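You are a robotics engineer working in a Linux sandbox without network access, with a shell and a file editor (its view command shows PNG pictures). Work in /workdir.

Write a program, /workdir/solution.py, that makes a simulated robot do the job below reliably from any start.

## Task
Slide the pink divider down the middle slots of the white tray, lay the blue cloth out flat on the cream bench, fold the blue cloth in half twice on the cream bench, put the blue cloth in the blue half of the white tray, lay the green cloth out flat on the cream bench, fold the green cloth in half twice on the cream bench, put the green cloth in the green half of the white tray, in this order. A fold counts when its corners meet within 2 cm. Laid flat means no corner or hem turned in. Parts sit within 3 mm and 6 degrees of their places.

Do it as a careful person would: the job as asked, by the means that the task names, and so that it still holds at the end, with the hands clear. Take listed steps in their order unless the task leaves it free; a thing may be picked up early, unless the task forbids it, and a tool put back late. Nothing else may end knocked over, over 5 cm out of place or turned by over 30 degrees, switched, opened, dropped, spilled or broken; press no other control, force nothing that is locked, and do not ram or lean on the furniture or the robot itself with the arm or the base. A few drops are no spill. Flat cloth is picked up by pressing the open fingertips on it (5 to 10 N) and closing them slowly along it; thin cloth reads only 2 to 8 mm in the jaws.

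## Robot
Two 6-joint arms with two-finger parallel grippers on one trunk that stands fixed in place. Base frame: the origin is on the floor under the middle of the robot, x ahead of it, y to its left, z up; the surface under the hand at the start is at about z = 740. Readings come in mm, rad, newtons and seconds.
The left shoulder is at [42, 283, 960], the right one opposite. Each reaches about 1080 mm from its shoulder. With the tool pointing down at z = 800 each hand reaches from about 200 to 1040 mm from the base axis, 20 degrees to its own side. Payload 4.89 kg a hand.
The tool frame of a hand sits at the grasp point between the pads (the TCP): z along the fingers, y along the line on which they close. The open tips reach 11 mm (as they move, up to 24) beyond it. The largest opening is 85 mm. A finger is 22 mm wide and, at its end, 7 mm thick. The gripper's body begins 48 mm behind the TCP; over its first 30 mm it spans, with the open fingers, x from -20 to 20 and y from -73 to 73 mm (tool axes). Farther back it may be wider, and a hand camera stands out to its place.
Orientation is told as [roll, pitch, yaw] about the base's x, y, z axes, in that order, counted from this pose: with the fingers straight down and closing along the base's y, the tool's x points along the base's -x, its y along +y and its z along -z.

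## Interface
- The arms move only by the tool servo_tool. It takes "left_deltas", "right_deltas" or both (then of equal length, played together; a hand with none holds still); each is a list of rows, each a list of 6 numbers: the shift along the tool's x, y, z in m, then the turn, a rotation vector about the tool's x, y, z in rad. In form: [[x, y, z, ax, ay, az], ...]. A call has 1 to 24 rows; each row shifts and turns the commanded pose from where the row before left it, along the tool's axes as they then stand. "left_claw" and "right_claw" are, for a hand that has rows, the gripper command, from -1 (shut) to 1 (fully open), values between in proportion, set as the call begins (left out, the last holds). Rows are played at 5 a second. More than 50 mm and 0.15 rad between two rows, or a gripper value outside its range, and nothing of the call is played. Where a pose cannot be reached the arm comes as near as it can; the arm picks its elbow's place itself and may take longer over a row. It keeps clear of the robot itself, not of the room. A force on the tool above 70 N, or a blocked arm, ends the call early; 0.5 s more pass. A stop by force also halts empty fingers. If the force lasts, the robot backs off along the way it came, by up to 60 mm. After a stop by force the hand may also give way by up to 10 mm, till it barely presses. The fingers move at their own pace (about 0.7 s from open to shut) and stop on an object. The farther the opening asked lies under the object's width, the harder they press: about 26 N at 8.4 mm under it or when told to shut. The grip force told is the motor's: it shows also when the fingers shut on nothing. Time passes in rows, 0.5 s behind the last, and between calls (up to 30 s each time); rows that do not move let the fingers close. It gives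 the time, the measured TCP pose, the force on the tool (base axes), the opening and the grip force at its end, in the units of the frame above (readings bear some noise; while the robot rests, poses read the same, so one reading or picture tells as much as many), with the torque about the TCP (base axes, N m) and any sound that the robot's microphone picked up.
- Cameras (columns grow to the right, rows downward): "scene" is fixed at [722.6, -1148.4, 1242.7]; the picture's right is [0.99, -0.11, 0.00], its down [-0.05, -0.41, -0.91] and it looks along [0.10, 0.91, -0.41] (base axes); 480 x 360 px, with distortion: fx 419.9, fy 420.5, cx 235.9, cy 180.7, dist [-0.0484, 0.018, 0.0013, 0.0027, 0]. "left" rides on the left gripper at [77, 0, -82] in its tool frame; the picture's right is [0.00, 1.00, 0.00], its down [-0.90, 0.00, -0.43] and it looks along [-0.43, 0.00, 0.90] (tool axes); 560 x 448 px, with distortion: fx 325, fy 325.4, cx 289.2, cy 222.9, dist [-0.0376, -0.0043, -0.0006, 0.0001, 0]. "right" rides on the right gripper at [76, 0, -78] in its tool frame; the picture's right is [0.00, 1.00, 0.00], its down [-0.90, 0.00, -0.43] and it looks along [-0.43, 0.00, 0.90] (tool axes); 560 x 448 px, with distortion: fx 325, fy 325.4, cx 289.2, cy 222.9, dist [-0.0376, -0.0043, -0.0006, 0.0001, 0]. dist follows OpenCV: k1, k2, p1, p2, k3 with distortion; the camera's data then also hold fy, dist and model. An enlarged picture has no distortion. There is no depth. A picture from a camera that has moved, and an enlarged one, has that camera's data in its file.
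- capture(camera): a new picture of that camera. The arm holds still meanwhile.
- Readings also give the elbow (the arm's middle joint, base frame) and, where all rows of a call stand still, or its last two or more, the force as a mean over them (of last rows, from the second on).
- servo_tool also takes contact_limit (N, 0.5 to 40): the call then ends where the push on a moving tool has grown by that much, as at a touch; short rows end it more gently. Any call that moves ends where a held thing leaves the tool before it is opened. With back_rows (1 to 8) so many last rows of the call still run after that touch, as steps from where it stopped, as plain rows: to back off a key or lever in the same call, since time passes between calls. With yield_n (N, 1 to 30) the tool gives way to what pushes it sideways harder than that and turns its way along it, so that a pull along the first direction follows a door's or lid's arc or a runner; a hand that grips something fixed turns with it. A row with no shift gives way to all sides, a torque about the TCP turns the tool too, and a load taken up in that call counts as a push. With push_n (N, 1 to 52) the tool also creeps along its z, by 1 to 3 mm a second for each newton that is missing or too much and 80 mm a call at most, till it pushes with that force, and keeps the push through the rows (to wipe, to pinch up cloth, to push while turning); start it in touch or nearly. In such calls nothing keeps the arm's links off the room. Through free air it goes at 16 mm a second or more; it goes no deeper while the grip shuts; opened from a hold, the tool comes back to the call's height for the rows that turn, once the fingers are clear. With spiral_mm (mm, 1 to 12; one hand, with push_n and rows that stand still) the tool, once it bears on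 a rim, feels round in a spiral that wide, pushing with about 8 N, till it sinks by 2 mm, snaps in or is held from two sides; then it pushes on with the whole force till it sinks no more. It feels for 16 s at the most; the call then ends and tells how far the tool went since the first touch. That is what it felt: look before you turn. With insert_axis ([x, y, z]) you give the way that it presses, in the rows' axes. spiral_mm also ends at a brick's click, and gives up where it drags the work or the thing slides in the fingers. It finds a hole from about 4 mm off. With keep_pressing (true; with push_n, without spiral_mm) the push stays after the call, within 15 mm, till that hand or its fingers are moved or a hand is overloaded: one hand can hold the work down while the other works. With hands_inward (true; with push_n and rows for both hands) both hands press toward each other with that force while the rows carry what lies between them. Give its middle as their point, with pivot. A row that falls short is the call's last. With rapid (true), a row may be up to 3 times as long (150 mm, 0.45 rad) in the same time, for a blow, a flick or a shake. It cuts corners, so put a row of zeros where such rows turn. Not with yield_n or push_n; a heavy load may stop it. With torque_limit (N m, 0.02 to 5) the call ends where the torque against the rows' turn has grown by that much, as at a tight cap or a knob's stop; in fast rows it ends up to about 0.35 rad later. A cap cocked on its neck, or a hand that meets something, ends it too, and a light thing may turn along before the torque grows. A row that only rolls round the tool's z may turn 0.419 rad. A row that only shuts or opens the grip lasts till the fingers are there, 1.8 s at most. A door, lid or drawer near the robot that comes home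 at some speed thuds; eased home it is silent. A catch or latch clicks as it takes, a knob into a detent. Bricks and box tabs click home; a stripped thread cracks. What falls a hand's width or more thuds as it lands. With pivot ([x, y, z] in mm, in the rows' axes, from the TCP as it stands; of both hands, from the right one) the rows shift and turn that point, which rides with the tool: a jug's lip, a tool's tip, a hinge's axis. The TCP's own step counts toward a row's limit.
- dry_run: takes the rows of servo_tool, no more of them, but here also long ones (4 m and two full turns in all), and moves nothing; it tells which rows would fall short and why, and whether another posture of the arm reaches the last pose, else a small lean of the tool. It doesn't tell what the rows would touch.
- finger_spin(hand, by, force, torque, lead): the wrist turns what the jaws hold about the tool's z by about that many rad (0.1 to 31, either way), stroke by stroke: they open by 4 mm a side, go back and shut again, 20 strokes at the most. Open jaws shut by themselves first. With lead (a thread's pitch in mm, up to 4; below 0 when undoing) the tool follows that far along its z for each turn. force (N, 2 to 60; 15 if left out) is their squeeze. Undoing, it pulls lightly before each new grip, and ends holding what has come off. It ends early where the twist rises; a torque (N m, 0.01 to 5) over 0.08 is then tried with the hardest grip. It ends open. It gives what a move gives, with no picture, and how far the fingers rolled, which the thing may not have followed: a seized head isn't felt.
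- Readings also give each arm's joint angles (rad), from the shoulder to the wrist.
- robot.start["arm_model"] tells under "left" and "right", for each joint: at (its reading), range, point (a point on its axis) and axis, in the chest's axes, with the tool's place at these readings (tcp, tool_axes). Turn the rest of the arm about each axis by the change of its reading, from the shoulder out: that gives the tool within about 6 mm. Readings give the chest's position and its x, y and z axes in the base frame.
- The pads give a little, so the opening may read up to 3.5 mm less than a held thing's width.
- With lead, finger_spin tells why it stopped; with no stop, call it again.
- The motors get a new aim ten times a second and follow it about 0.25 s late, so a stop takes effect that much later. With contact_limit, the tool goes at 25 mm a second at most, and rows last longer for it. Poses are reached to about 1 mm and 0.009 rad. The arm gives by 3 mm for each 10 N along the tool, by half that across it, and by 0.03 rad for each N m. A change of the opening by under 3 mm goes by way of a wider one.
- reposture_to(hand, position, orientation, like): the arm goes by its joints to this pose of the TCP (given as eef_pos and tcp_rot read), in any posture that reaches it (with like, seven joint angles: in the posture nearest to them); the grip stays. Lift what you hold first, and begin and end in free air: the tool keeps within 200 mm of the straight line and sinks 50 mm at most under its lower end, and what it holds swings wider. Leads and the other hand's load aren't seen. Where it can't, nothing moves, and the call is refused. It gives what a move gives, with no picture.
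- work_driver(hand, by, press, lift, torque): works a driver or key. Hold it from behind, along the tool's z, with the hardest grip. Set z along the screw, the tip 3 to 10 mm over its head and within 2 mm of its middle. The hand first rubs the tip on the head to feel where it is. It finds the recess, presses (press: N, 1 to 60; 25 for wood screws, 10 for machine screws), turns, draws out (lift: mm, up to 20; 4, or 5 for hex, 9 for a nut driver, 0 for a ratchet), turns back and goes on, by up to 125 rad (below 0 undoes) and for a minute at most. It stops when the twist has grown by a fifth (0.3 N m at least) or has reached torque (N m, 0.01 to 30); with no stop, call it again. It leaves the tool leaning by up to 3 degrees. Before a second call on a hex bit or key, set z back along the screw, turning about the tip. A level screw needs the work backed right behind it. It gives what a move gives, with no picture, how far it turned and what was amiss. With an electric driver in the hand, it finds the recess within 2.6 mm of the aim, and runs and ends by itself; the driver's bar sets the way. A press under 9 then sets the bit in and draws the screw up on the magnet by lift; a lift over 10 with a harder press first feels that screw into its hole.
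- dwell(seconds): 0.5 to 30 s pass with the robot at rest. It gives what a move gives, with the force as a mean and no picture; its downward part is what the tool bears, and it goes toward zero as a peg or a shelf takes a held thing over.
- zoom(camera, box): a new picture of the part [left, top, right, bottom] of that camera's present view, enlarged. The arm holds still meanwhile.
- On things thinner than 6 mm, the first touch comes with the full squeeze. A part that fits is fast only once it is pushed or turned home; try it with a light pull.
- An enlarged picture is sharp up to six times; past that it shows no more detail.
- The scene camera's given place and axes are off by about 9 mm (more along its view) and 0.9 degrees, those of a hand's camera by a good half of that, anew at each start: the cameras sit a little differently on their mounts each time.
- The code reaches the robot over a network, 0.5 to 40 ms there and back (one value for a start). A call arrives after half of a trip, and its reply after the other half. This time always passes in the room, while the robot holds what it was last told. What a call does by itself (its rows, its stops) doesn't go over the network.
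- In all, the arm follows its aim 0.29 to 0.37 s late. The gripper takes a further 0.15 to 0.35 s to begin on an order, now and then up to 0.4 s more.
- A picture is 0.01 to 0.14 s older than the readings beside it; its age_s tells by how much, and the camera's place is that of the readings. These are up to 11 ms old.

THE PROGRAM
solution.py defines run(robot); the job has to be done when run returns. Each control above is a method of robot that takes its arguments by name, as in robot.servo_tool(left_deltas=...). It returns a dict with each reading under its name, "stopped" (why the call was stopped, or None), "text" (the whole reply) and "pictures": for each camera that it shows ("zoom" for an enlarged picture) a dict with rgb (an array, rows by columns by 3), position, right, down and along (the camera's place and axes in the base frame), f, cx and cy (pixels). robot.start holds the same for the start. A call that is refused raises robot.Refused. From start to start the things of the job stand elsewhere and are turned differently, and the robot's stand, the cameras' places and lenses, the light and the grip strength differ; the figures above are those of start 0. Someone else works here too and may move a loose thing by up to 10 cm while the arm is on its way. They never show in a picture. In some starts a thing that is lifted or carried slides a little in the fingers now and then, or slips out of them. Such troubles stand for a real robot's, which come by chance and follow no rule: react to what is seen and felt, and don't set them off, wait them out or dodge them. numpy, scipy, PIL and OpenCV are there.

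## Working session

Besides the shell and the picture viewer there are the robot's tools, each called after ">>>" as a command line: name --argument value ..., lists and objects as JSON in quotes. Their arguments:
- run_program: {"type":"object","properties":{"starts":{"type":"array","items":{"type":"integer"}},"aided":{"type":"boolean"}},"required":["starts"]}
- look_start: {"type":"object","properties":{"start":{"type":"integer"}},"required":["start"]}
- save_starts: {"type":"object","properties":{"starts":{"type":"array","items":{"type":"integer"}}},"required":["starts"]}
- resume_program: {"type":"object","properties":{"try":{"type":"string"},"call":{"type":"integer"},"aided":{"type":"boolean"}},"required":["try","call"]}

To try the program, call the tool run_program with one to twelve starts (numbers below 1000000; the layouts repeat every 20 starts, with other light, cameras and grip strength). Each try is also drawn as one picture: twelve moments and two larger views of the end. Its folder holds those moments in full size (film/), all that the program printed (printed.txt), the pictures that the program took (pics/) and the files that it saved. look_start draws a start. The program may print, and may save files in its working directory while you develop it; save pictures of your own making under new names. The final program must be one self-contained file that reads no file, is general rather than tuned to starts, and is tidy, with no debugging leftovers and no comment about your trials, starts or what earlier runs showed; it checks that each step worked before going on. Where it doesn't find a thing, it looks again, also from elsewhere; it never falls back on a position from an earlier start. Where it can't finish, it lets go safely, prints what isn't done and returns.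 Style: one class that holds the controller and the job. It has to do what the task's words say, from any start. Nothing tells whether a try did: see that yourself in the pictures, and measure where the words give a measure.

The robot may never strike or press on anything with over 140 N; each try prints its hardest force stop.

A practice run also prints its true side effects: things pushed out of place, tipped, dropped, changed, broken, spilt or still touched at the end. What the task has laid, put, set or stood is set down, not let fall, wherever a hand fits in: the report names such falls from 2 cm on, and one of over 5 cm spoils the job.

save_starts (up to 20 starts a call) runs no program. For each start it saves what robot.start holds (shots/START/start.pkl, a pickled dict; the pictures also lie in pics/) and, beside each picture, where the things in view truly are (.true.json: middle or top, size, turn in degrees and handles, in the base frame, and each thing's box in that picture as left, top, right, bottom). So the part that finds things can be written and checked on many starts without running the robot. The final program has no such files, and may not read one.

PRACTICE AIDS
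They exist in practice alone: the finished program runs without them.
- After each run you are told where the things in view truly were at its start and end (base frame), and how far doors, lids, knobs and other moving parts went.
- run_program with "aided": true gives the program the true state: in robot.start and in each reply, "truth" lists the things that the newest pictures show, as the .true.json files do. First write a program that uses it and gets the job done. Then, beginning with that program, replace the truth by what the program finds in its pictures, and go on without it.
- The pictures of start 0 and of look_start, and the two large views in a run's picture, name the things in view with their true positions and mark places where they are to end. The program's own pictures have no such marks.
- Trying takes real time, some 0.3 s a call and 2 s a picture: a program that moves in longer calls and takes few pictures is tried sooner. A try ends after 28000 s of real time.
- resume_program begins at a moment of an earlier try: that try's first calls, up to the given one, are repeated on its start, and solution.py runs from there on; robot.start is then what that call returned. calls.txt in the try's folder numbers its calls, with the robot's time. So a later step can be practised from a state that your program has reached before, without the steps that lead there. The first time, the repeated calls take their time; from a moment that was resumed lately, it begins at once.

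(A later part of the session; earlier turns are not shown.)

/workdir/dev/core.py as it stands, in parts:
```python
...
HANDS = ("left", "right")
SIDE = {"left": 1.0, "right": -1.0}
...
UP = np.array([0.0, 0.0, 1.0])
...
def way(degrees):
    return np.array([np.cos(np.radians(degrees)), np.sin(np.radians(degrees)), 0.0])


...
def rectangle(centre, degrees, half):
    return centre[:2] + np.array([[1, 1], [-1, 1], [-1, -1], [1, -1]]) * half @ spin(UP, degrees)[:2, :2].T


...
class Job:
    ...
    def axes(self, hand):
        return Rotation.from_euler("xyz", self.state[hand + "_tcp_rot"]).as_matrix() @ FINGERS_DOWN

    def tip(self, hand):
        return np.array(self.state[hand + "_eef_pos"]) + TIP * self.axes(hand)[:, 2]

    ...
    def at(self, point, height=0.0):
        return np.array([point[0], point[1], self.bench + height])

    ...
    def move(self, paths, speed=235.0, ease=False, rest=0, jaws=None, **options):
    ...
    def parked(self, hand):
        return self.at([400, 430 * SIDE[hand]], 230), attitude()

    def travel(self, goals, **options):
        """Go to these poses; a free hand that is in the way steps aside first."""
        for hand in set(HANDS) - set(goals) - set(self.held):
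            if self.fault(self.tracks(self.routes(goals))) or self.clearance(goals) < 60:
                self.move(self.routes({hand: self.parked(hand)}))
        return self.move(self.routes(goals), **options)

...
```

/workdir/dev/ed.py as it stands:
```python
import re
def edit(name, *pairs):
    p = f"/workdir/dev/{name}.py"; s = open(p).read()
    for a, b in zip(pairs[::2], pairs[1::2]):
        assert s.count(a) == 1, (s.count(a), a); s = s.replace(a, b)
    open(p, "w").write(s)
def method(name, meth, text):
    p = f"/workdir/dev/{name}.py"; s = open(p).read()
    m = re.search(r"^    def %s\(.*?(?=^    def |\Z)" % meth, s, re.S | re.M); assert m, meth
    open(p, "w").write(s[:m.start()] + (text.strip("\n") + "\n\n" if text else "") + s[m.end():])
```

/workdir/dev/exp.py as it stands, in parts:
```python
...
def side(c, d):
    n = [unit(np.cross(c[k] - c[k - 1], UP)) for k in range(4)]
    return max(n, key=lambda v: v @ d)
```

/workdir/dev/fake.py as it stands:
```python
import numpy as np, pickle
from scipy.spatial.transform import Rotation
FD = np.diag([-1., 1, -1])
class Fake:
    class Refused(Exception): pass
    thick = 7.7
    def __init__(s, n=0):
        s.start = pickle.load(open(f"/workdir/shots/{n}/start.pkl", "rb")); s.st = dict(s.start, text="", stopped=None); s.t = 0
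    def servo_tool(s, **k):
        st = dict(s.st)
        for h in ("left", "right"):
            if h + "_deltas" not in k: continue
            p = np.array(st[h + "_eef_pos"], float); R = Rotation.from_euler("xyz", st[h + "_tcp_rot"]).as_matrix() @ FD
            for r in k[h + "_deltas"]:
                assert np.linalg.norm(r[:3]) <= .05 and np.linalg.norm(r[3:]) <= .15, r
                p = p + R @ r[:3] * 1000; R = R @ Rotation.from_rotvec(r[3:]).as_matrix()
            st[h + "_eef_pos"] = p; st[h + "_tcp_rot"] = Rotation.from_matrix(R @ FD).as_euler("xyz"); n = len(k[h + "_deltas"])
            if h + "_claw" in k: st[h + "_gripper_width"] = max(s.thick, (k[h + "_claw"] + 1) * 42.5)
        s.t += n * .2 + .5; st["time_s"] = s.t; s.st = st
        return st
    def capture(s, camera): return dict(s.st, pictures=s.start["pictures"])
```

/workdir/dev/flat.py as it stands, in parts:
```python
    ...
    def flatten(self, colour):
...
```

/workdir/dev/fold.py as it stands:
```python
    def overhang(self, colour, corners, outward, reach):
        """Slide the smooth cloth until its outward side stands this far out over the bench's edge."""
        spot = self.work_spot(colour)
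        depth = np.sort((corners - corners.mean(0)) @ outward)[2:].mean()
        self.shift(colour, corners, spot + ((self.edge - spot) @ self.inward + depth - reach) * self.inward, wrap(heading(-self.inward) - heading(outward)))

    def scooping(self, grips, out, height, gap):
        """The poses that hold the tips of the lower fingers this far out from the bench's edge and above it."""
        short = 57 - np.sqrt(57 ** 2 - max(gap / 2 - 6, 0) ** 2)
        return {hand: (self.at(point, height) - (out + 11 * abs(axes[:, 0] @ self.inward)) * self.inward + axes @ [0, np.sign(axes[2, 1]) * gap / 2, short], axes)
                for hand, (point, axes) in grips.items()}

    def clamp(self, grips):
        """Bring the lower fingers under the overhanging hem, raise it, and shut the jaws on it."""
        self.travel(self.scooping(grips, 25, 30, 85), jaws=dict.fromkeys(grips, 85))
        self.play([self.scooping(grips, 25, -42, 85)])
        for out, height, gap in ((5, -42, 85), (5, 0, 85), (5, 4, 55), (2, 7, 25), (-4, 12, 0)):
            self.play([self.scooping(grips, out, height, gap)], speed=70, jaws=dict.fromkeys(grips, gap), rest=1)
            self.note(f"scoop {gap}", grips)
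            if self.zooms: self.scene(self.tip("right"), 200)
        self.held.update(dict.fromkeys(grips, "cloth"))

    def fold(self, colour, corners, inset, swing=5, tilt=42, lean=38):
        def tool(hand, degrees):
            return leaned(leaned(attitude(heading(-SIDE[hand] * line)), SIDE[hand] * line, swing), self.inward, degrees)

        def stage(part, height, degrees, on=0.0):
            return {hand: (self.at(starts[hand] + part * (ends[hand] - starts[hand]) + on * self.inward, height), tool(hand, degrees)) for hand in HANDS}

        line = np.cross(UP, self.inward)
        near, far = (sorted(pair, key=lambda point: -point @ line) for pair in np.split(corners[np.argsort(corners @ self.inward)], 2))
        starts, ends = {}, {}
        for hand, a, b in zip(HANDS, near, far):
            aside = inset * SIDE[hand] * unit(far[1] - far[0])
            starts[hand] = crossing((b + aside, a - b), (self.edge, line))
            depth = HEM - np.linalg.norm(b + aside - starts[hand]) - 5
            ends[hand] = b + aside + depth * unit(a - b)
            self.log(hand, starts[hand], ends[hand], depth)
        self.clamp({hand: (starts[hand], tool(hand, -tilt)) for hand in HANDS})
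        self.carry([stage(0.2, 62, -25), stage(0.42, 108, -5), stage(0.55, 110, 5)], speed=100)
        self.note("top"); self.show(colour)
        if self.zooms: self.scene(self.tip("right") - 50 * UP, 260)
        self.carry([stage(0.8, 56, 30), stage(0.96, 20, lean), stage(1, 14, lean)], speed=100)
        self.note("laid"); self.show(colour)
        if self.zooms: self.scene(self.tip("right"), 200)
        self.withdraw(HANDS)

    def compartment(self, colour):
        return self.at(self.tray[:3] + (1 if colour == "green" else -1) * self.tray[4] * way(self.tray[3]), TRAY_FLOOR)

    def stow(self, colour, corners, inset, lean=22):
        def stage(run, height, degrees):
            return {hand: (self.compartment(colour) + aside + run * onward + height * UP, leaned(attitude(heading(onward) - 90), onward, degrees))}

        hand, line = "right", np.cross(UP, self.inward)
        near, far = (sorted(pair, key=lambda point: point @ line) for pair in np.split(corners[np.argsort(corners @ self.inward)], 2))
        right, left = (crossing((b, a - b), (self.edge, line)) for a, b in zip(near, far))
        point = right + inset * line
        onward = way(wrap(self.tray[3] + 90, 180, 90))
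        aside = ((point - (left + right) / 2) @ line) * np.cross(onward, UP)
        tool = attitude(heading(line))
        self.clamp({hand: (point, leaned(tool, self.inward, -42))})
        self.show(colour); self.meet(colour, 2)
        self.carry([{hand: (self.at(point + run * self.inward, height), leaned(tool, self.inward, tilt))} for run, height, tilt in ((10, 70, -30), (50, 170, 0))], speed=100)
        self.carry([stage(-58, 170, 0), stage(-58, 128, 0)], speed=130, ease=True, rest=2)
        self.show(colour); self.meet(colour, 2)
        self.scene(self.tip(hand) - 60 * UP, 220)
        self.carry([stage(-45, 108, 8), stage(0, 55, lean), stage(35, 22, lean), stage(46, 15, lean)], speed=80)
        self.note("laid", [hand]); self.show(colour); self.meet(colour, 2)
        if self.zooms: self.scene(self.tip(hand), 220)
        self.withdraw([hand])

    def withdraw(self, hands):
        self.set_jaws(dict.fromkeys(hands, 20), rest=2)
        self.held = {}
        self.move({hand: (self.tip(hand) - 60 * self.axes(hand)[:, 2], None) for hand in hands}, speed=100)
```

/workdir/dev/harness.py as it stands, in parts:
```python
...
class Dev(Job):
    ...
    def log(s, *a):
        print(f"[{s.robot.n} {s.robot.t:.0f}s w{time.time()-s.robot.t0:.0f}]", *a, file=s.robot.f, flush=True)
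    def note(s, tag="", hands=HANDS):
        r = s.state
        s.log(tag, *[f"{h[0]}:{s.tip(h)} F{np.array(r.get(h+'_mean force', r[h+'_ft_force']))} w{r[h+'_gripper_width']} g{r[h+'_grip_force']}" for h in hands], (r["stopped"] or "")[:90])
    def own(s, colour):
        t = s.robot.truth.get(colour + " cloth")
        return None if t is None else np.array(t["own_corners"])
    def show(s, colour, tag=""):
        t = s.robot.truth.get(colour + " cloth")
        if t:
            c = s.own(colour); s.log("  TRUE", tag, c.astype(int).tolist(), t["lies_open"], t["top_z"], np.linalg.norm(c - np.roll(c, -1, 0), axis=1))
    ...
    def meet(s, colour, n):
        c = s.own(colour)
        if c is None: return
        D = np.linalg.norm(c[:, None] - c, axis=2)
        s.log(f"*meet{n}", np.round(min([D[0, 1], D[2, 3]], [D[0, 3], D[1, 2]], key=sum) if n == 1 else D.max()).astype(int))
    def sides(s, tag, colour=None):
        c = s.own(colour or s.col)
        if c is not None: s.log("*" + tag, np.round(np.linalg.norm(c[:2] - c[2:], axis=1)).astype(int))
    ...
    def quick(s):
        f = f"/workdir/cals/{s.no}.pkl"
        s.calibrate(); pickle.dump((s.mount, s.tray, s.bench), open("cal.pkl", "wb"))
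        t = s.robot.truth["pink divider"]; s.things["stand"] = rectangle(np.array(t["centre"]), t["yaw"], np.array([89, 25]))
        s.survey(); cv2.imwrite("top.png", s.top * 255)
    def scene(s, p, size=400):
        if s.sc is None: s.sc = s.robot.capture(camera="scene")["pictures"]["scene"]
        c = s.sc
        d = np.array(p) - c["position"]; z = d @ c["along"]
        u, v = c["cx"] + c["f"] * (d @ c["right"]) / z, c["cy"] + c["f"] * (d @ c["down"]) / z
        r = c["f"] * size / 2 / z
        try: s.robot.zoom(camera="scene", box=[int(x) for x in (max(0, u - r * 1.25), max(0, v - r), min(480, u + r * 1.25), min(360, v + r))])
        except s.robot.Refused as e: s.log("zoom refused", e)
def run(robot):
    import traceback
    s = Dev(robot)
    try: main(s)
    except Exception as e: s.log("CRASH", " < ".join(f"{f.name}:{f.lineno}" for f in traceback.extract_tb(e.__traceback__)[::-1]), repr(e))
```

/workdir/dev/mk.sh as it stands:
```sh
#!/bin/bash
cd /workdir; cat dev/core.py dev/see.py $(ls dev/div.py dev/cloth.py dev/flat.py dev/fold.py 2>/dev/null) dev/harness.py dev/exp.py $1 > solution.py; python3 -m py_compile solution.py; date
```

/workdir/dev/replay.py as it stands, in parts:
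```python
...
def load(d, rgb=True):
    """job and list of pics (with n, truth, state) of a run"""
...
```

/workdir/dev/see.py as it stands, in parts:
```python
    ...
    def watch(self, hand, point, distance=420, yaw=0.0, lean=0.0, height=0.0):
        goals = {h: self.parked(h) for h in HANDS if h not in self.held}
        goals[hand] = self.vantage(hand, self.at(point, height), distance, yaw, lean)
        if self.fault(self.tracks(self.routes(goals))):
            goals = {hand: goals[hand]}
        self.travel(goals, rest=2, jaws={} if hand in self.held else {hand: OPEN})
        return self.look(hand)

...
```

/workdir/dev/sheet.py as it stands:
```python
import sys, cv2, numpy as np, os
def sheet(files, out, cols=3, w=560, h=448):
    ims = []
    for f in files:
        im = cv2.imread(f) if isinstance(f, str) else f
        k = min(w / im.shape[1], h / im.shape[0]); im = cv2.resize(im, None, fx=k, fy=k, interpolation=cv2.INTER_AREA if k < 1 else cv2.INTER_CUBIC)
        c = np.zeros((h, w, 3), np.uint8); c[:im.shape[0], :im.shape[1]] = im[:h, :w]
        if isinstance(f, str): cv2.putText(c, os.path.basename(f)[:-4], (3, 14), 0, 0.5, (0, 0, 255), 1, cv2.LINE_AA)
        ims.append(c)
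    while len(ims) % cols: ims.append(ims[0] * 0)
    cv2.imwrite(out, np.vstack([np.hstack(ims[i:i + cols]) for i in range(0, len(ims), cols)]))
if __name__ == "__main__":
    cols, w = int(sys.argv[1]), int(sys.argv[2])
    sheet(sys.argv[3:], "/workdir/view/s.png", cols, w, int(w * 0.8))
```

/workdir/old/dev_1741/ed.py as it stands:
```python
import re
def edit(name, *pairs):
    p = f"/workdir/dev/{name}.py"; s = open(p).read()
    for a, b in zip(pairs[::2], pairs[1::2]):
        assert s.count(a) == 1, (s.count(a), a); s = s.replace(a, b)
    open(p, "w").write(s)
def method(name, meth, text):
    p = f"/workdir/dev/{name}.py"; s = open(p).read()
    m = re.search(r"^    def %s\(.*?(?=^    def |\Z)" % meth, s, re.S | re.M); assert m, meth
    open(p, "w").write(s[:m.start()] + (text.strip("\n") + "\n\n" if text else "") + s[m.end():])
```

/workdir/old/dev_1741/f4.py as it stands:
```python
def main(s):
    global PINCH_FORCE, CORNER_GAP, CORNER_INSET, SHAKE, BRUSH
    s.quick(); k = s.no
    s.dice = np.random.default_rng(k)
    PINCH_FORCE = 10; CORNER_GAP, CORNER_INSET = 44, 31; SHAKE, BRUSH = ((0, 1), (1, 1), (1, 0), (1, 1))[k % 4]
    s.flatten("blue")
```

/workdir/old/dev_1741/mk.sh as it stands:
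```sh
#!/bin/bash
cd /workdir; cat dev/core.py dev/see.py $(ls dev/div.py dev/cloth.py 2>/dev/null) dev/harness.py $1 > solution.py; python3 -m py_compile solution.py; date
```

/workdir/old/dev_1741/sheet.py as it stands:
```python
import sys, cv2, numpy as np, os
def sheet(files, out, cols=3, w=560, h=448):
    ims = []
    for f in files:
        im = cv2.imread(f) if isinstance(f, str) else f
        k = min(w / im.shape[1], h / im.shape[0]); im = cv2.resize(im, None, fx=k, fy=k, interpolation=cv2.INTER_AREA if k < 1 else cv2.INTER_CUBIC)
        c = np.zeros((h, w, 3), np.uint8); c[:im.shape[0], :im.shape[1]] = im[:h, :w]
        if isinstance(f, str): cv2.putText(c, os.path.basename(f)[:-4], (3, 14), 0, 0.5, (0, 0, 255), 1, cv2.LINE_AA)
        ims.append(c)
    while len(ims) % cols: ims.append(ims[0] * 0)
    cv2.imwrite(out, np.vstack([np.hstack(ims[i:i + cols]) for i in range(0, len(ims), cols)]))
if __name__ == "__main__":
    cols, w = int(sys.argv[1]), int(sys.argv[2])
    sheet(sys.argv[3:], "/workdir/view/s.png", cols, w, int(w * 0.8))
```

```bash
cd /workdir; cat runs/034_start5/log.txt | grep -v scoop | cut -c1-160; python3 dev/sheet.py 4 400 $(ls runs/034_start5/pics/*zoom*.png) $(ls runs/034_start5/pics/*right.png | tail -1)
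```

```text
[0 198s w0]   TRUE  [[693, 60, 774], [693, 69, 757], [710, 69, 741], [692, 62, 773]] 0.27 774.0 [19.2 23.3 37.4  2.4]
[4 201s w14]   TRUE  [[709, 62, 745], [701, 72, 749], [710, 69, 741], [705, 65, 746]] 0.27 767.0 [13.4 12.4  8.1  5.1]
[6 204s w18]   TRUE look [[709, 62, 745], [701, 72, 749], [710, 69, 741], [705, 65, 746]] 0.27 767.0 [13.4 12.4  8.1  5.1]
[6 204s w18] quad [138.2 128.6 138.  131.3] [187.9 191.2] 3.5 134
[6 204s w18] *meet2 13
[6 204s w18] seen [[579.0, -68.0], [708.0, -70.0], [709.0, 68.0], [577.0, 70.0]]
[11 211s w31] pressed 80 2.3 l:[644.4  -1.8 731.3] F[-0.7  0.4  6.8] w80.2 g2.3 
[12 216s w50] slid l:[494.8  -0.5 731.3] F[ 1.7 -0.9  6.2] w80.2 g2.0 
[15 222s w59]   TRUE look [[430, -65, 744], [439, -76, 747], [433, -73, 731], [434, -67, 744]] 0.26 767.0 [14.5 17.3 14.4  4.5]
[15 222s w59] quad [138.2 130.9 137.2 127.3] [188.7 188.7] 5.8 134
[15 222s w59] *meet2 17
[15 222s w59] seen [[431.0, -72.0], [562.0, -71.0], [560.0, 66.0], [432.0, 67.0]]
[28 234s w89]   TRUE  [[443, -64, 771], [448, -75, 763], [441, -72, 764], [445, -66, 769]] 0.25 772.0 [14.5  7.7  8.8  3.5]
[28 234s w89] *meet2 14
[28 234s w89] CRASH move:227 < play:215 < carry:575 < stow:937 < main:1028 < run:1016 RuntimeError('the hands would meet')ls: cannot access 'runs/034_start5/pics/*right.png': No such file or directory
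```

View /workdir/view/s.png

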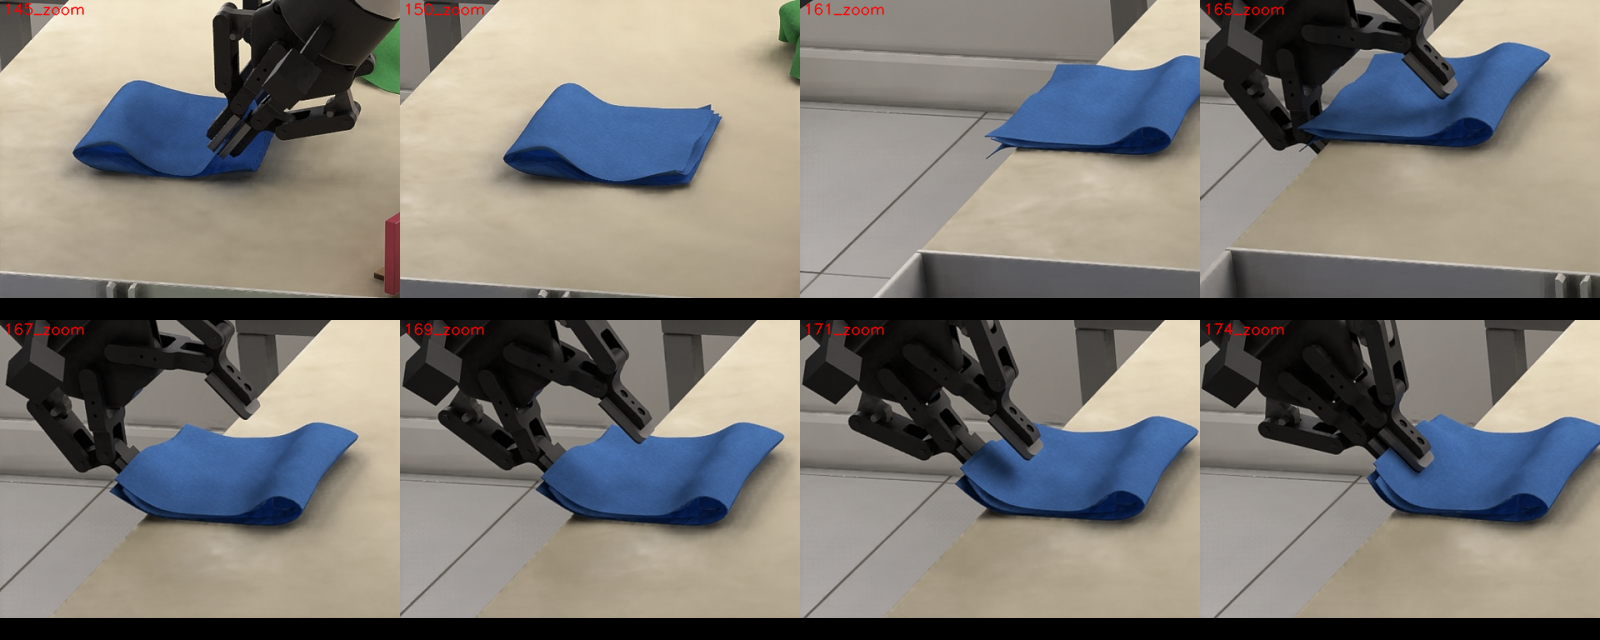

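```bash
cd /workdir/dev; python3 - <<'E'
from ed import *
edit("fold", """        self.travel(self.scooping(grips, 25, 30, 85), jaws""", """        self.travel({hand: self.parked(hand) for hand in HANDS} | self.scooping(grips, 25, 30, 85), jaws""",
 """        self.note("top"); self.show(colour)
""", """        self.note("top"); self.caught(colour)
""",
 """        if self.zooms: self.scene(self.tip(hand), 220)
        self.withdraw""", """        self.withdraw""",
 """            self.note(f"scoop {gap}", grips)
            if self.zooms: self.scene(self.tip("right"), 200)
""", """        self.note("pinched", grips)
        if self.zooms: self.scene(self.tip("right"), 200)
""")
edit("harness", """    def sides(s,""", """    def caught(s, colour):
        c = s.own(colour)
        if c is None: return
        s.log("*in", *[np.round((min(c, key=lambda p: np.linalg.norm(p - s.tip(h))) - s.tip(h)) * [1, SIDE[h], 1]).astype(int) for h in HANDS])
    zooms = False
    def sides(s,""",
"""        s.log(f"*meet{n}", np.round(min([D[0, 1], D[2, 3]], [D[0, 3], D[1, 2]], key=sum) if n == 1 else D.max()).astype(int))
""", """        if n: s.log(f"*m{n}", np.round(min([D[0, 1], D[2, 3]], [D[0, 3], D[1, 2]], key=sum) if n == 1 else D.max()).astype(int))
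""")
open("f4.py","w").write('''def one(s, col, k):
    over, inset = (28, 20)[k % 2], (18, 8, 32)[k // 2 % 3]; grip = (45, 66, 30, 55)[k // 3 % 4]
    s.log("*" + col, over, inset, grip)
    c = s.flatten(col)
    s.overhang(col, c, side(c, -s.inward), over); c = see(s, col, 0)
    s.fold(col, c, inset); c = see(s, col, 1); s.scene(c.mean(0), 260)
    s.overhang(col, c, side(c, way(90)), 28); c = see(s, col, 0)
    s.fold(col, c, 18); c = see(s, col, 2)
    s.overhang(col, c, side(c, s.inward), 30); c = see(s, col, 0)
    s.stow(col, c, grip); del s.things[col]
    half = s.compartment(col); s.watch("right", half, 300); s.show(col, "look"); s.meet(col, 2); s.scene(half, 240)
def main(s):
    import traceback
    s.quick(); s.log("edge", s.edge, s.inward); s.edge, s.inward = s.at([458, 0]), way(0)
    one(s, "blue", s.no); one(s, "green", s.no + 3)
''')
E
cd ..; dev/mk.sh dev/f4.py; python3 --version; cat > dev/t9.py <<'E'
import sys, time, os; sys.path.insert(0, '/workdir/dev')
from replay import *
from fake import Fake
import traceback
os.chdir("/tmp")
rect = lambda x, y, a, b: np.c_[S.rectangle(np.array([x, y]), 0, np.array([a, b])), np.full(4, 740)]
for k in range(12):
    j = S.Dev(Fake(6)); j.no = k; j.log = j.note = j.scene = j.show = j.meet = j.caught = lambda *a: None
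    j.mount, j.tray, j.bench = pickle.load(open("/workdir/runs/031_start5/cal.pkl", "rb")); j.top = (cv2.imread("/workdir/runs/031_start5/top.png", 0) > 0).astype(np.uint8); j.edge, j.inward = j.at([458, 0]), S.way(0)
    y = (0, -30, -60)[k % 3]
    j.flatten = lambda c: rect(640, -60, 136, 136); j.work_spot = lambda *a: j.at([620, y])
    it = iter([rect(566, y, 136, 136), rect(640, y, 68, 136), rect(566, y, 136, 68), rect(640, y, 68, 68), rect(496, y, 66, 68)])
    def see(s, *a):
        c = next(it); s.watch("left" if k % 2 else "right", c.mean(0), 470); return c
    S.see = see
    try: S.one(j, ("blue", "green")[k // 6], k); print(k, "ok", j.robot.t)
    except Exception as e: print(k, " < ".join(f"{f.name}:{f.lineno}" for f in traceback.extract_tb(e.__traceback__)[::-1]), repr(e))
E
python3 dev/t9.py; grep -h "drape" runs/031_*/log.txt | awk '{print $7,$8,$9}' | sort | uniq -c | sort -rn | head -12
```

```text
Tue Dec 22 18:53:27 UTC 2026
Python 3.13.15
0 ok 100.1
1 move:227 < withdraw:948 < fold:919 < one:1034 < <module>:16 RuntimeError('the left hand cannot reach')
2 move:227 < withdraw:948 < fold:919 < one:1034 < <module>:16 RuntimeError('the left hand cannot reach')
3 ok 101.70000000000002
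4 move:227 < withdraw:948 < fold:919 < one:1034 < <module>:16 RuntimeError('the left hand cannot reach')
5 move:227 < withdraw:948 < fold:919 < one:1034 < <module>:16 RuntimeError('the left hand cannot reach')
6 ok 101.0
7 move:227 < withdraw:948 < fold:919 < one:1034 < <module>:16 RuntimeError('the left hand cannot reach')
8 move:227 < withdraw:948 < fold:919 < one:1034 < <module>:16 RuntimeError('the left hand cannot reach')
9 ok 102.60000000000002
10 move:227 < withdraw:948 < fold:919 < one:1034 < <module>:16 RuntimeError('the left hand cannot reach')
11 move:227 < withdraw:948 < fold:919 < one:1034 < <module>:16 RuntimeError('the left hand cannot reach')
      8 [643. -68.] back
      7 [643. -69.] back
      4 [644. -70.] back
      4 [643. -67.] back
      4 [636. -62.] back
      4 [634. -53.] back
      4 [632. -60.] back
      4 [629. -53.] back
      4 [ 622. -100.]
      3 [634. -57.] back
```

```bash
cd /workdir/dev; python3 - <<'E'
from ed import *
edit("fold", "lean=38", "lean=34",
"""        self.move({hand: (self.tip(hand) - 60 * self.axes(hand)[:, 2], None) for hand in hands}, speed=100)
""", """        self.move({hand: [(self.tip(hand) - 32 * self.axes(hand)[:, 2] + height * UP, None) for height in (0, 40)] for hand in hands}, speed=100)
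""")
E
cd ..; dev/mk.sh dev/f4.py; python3 dev/t9.py; grep -h "pressed 80" -A1 runs/031_*/log.txt | grep slid | cut -c1-60 | head -12
```

```text
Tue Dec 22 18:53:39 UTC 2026
0 ok 100.3
1 ok 101.30000000000003
2 ok 99.9
3 ok 101.70000000000002
4 ok 100.1
5 ok 101.70000000000002
6 ok 101.2
7 ok 101.70000000000002
8 ok 100.3
9 ok 102.60000000000002
10 ok 101.0
11 ok 102.10000000000001
[78 154s w345] slid l:[618.2 -34.1 729.7] F[-0.9 -0.4  5.9] 
[78 165s w399] slid r:[618.9 -31.9 730. ] F[ 0.1 -0.2  8.3] 
[78 158s w370] slid l:[618.4 -32.  729.6] F[ 0.1 -0.6  6.8] 
[100 200s w505] slid r:[ 561.6 -176.7  731. ] F[0.3 0.8 6.1]
[80 165s w371] slid l:[620.8 -36.  730. ] F[-0.9 -0.8  8. ] 
[102 211s w533] slid r:[ 753.6 -176.   731.2] F[-1.3  1.3  6
[78 166s w414] slid l:[621.2 -32.1 730. ] F[-0.3 -0.8  6.5] 
[87 176s w424] slid r:[618.5 -33.1 730. ] F[ 0.  -0.1  6.8] 
[69 138s w333] slid l:[618.  -31.5 730.3] F[-0.3 -2.3  7.3] 
[80 158s w391] slid r:[619.1 -31.9 730.1] F[0.1 0.1 7.8] w80
[78 151s w384] slid r:[618.8 -73.7 729.8] F[-0.4  0.9  6.8] 
[78 158s w362] slid r:[617.7 -31.2 730. ] F[0.9 0.2 7.1] w80
```

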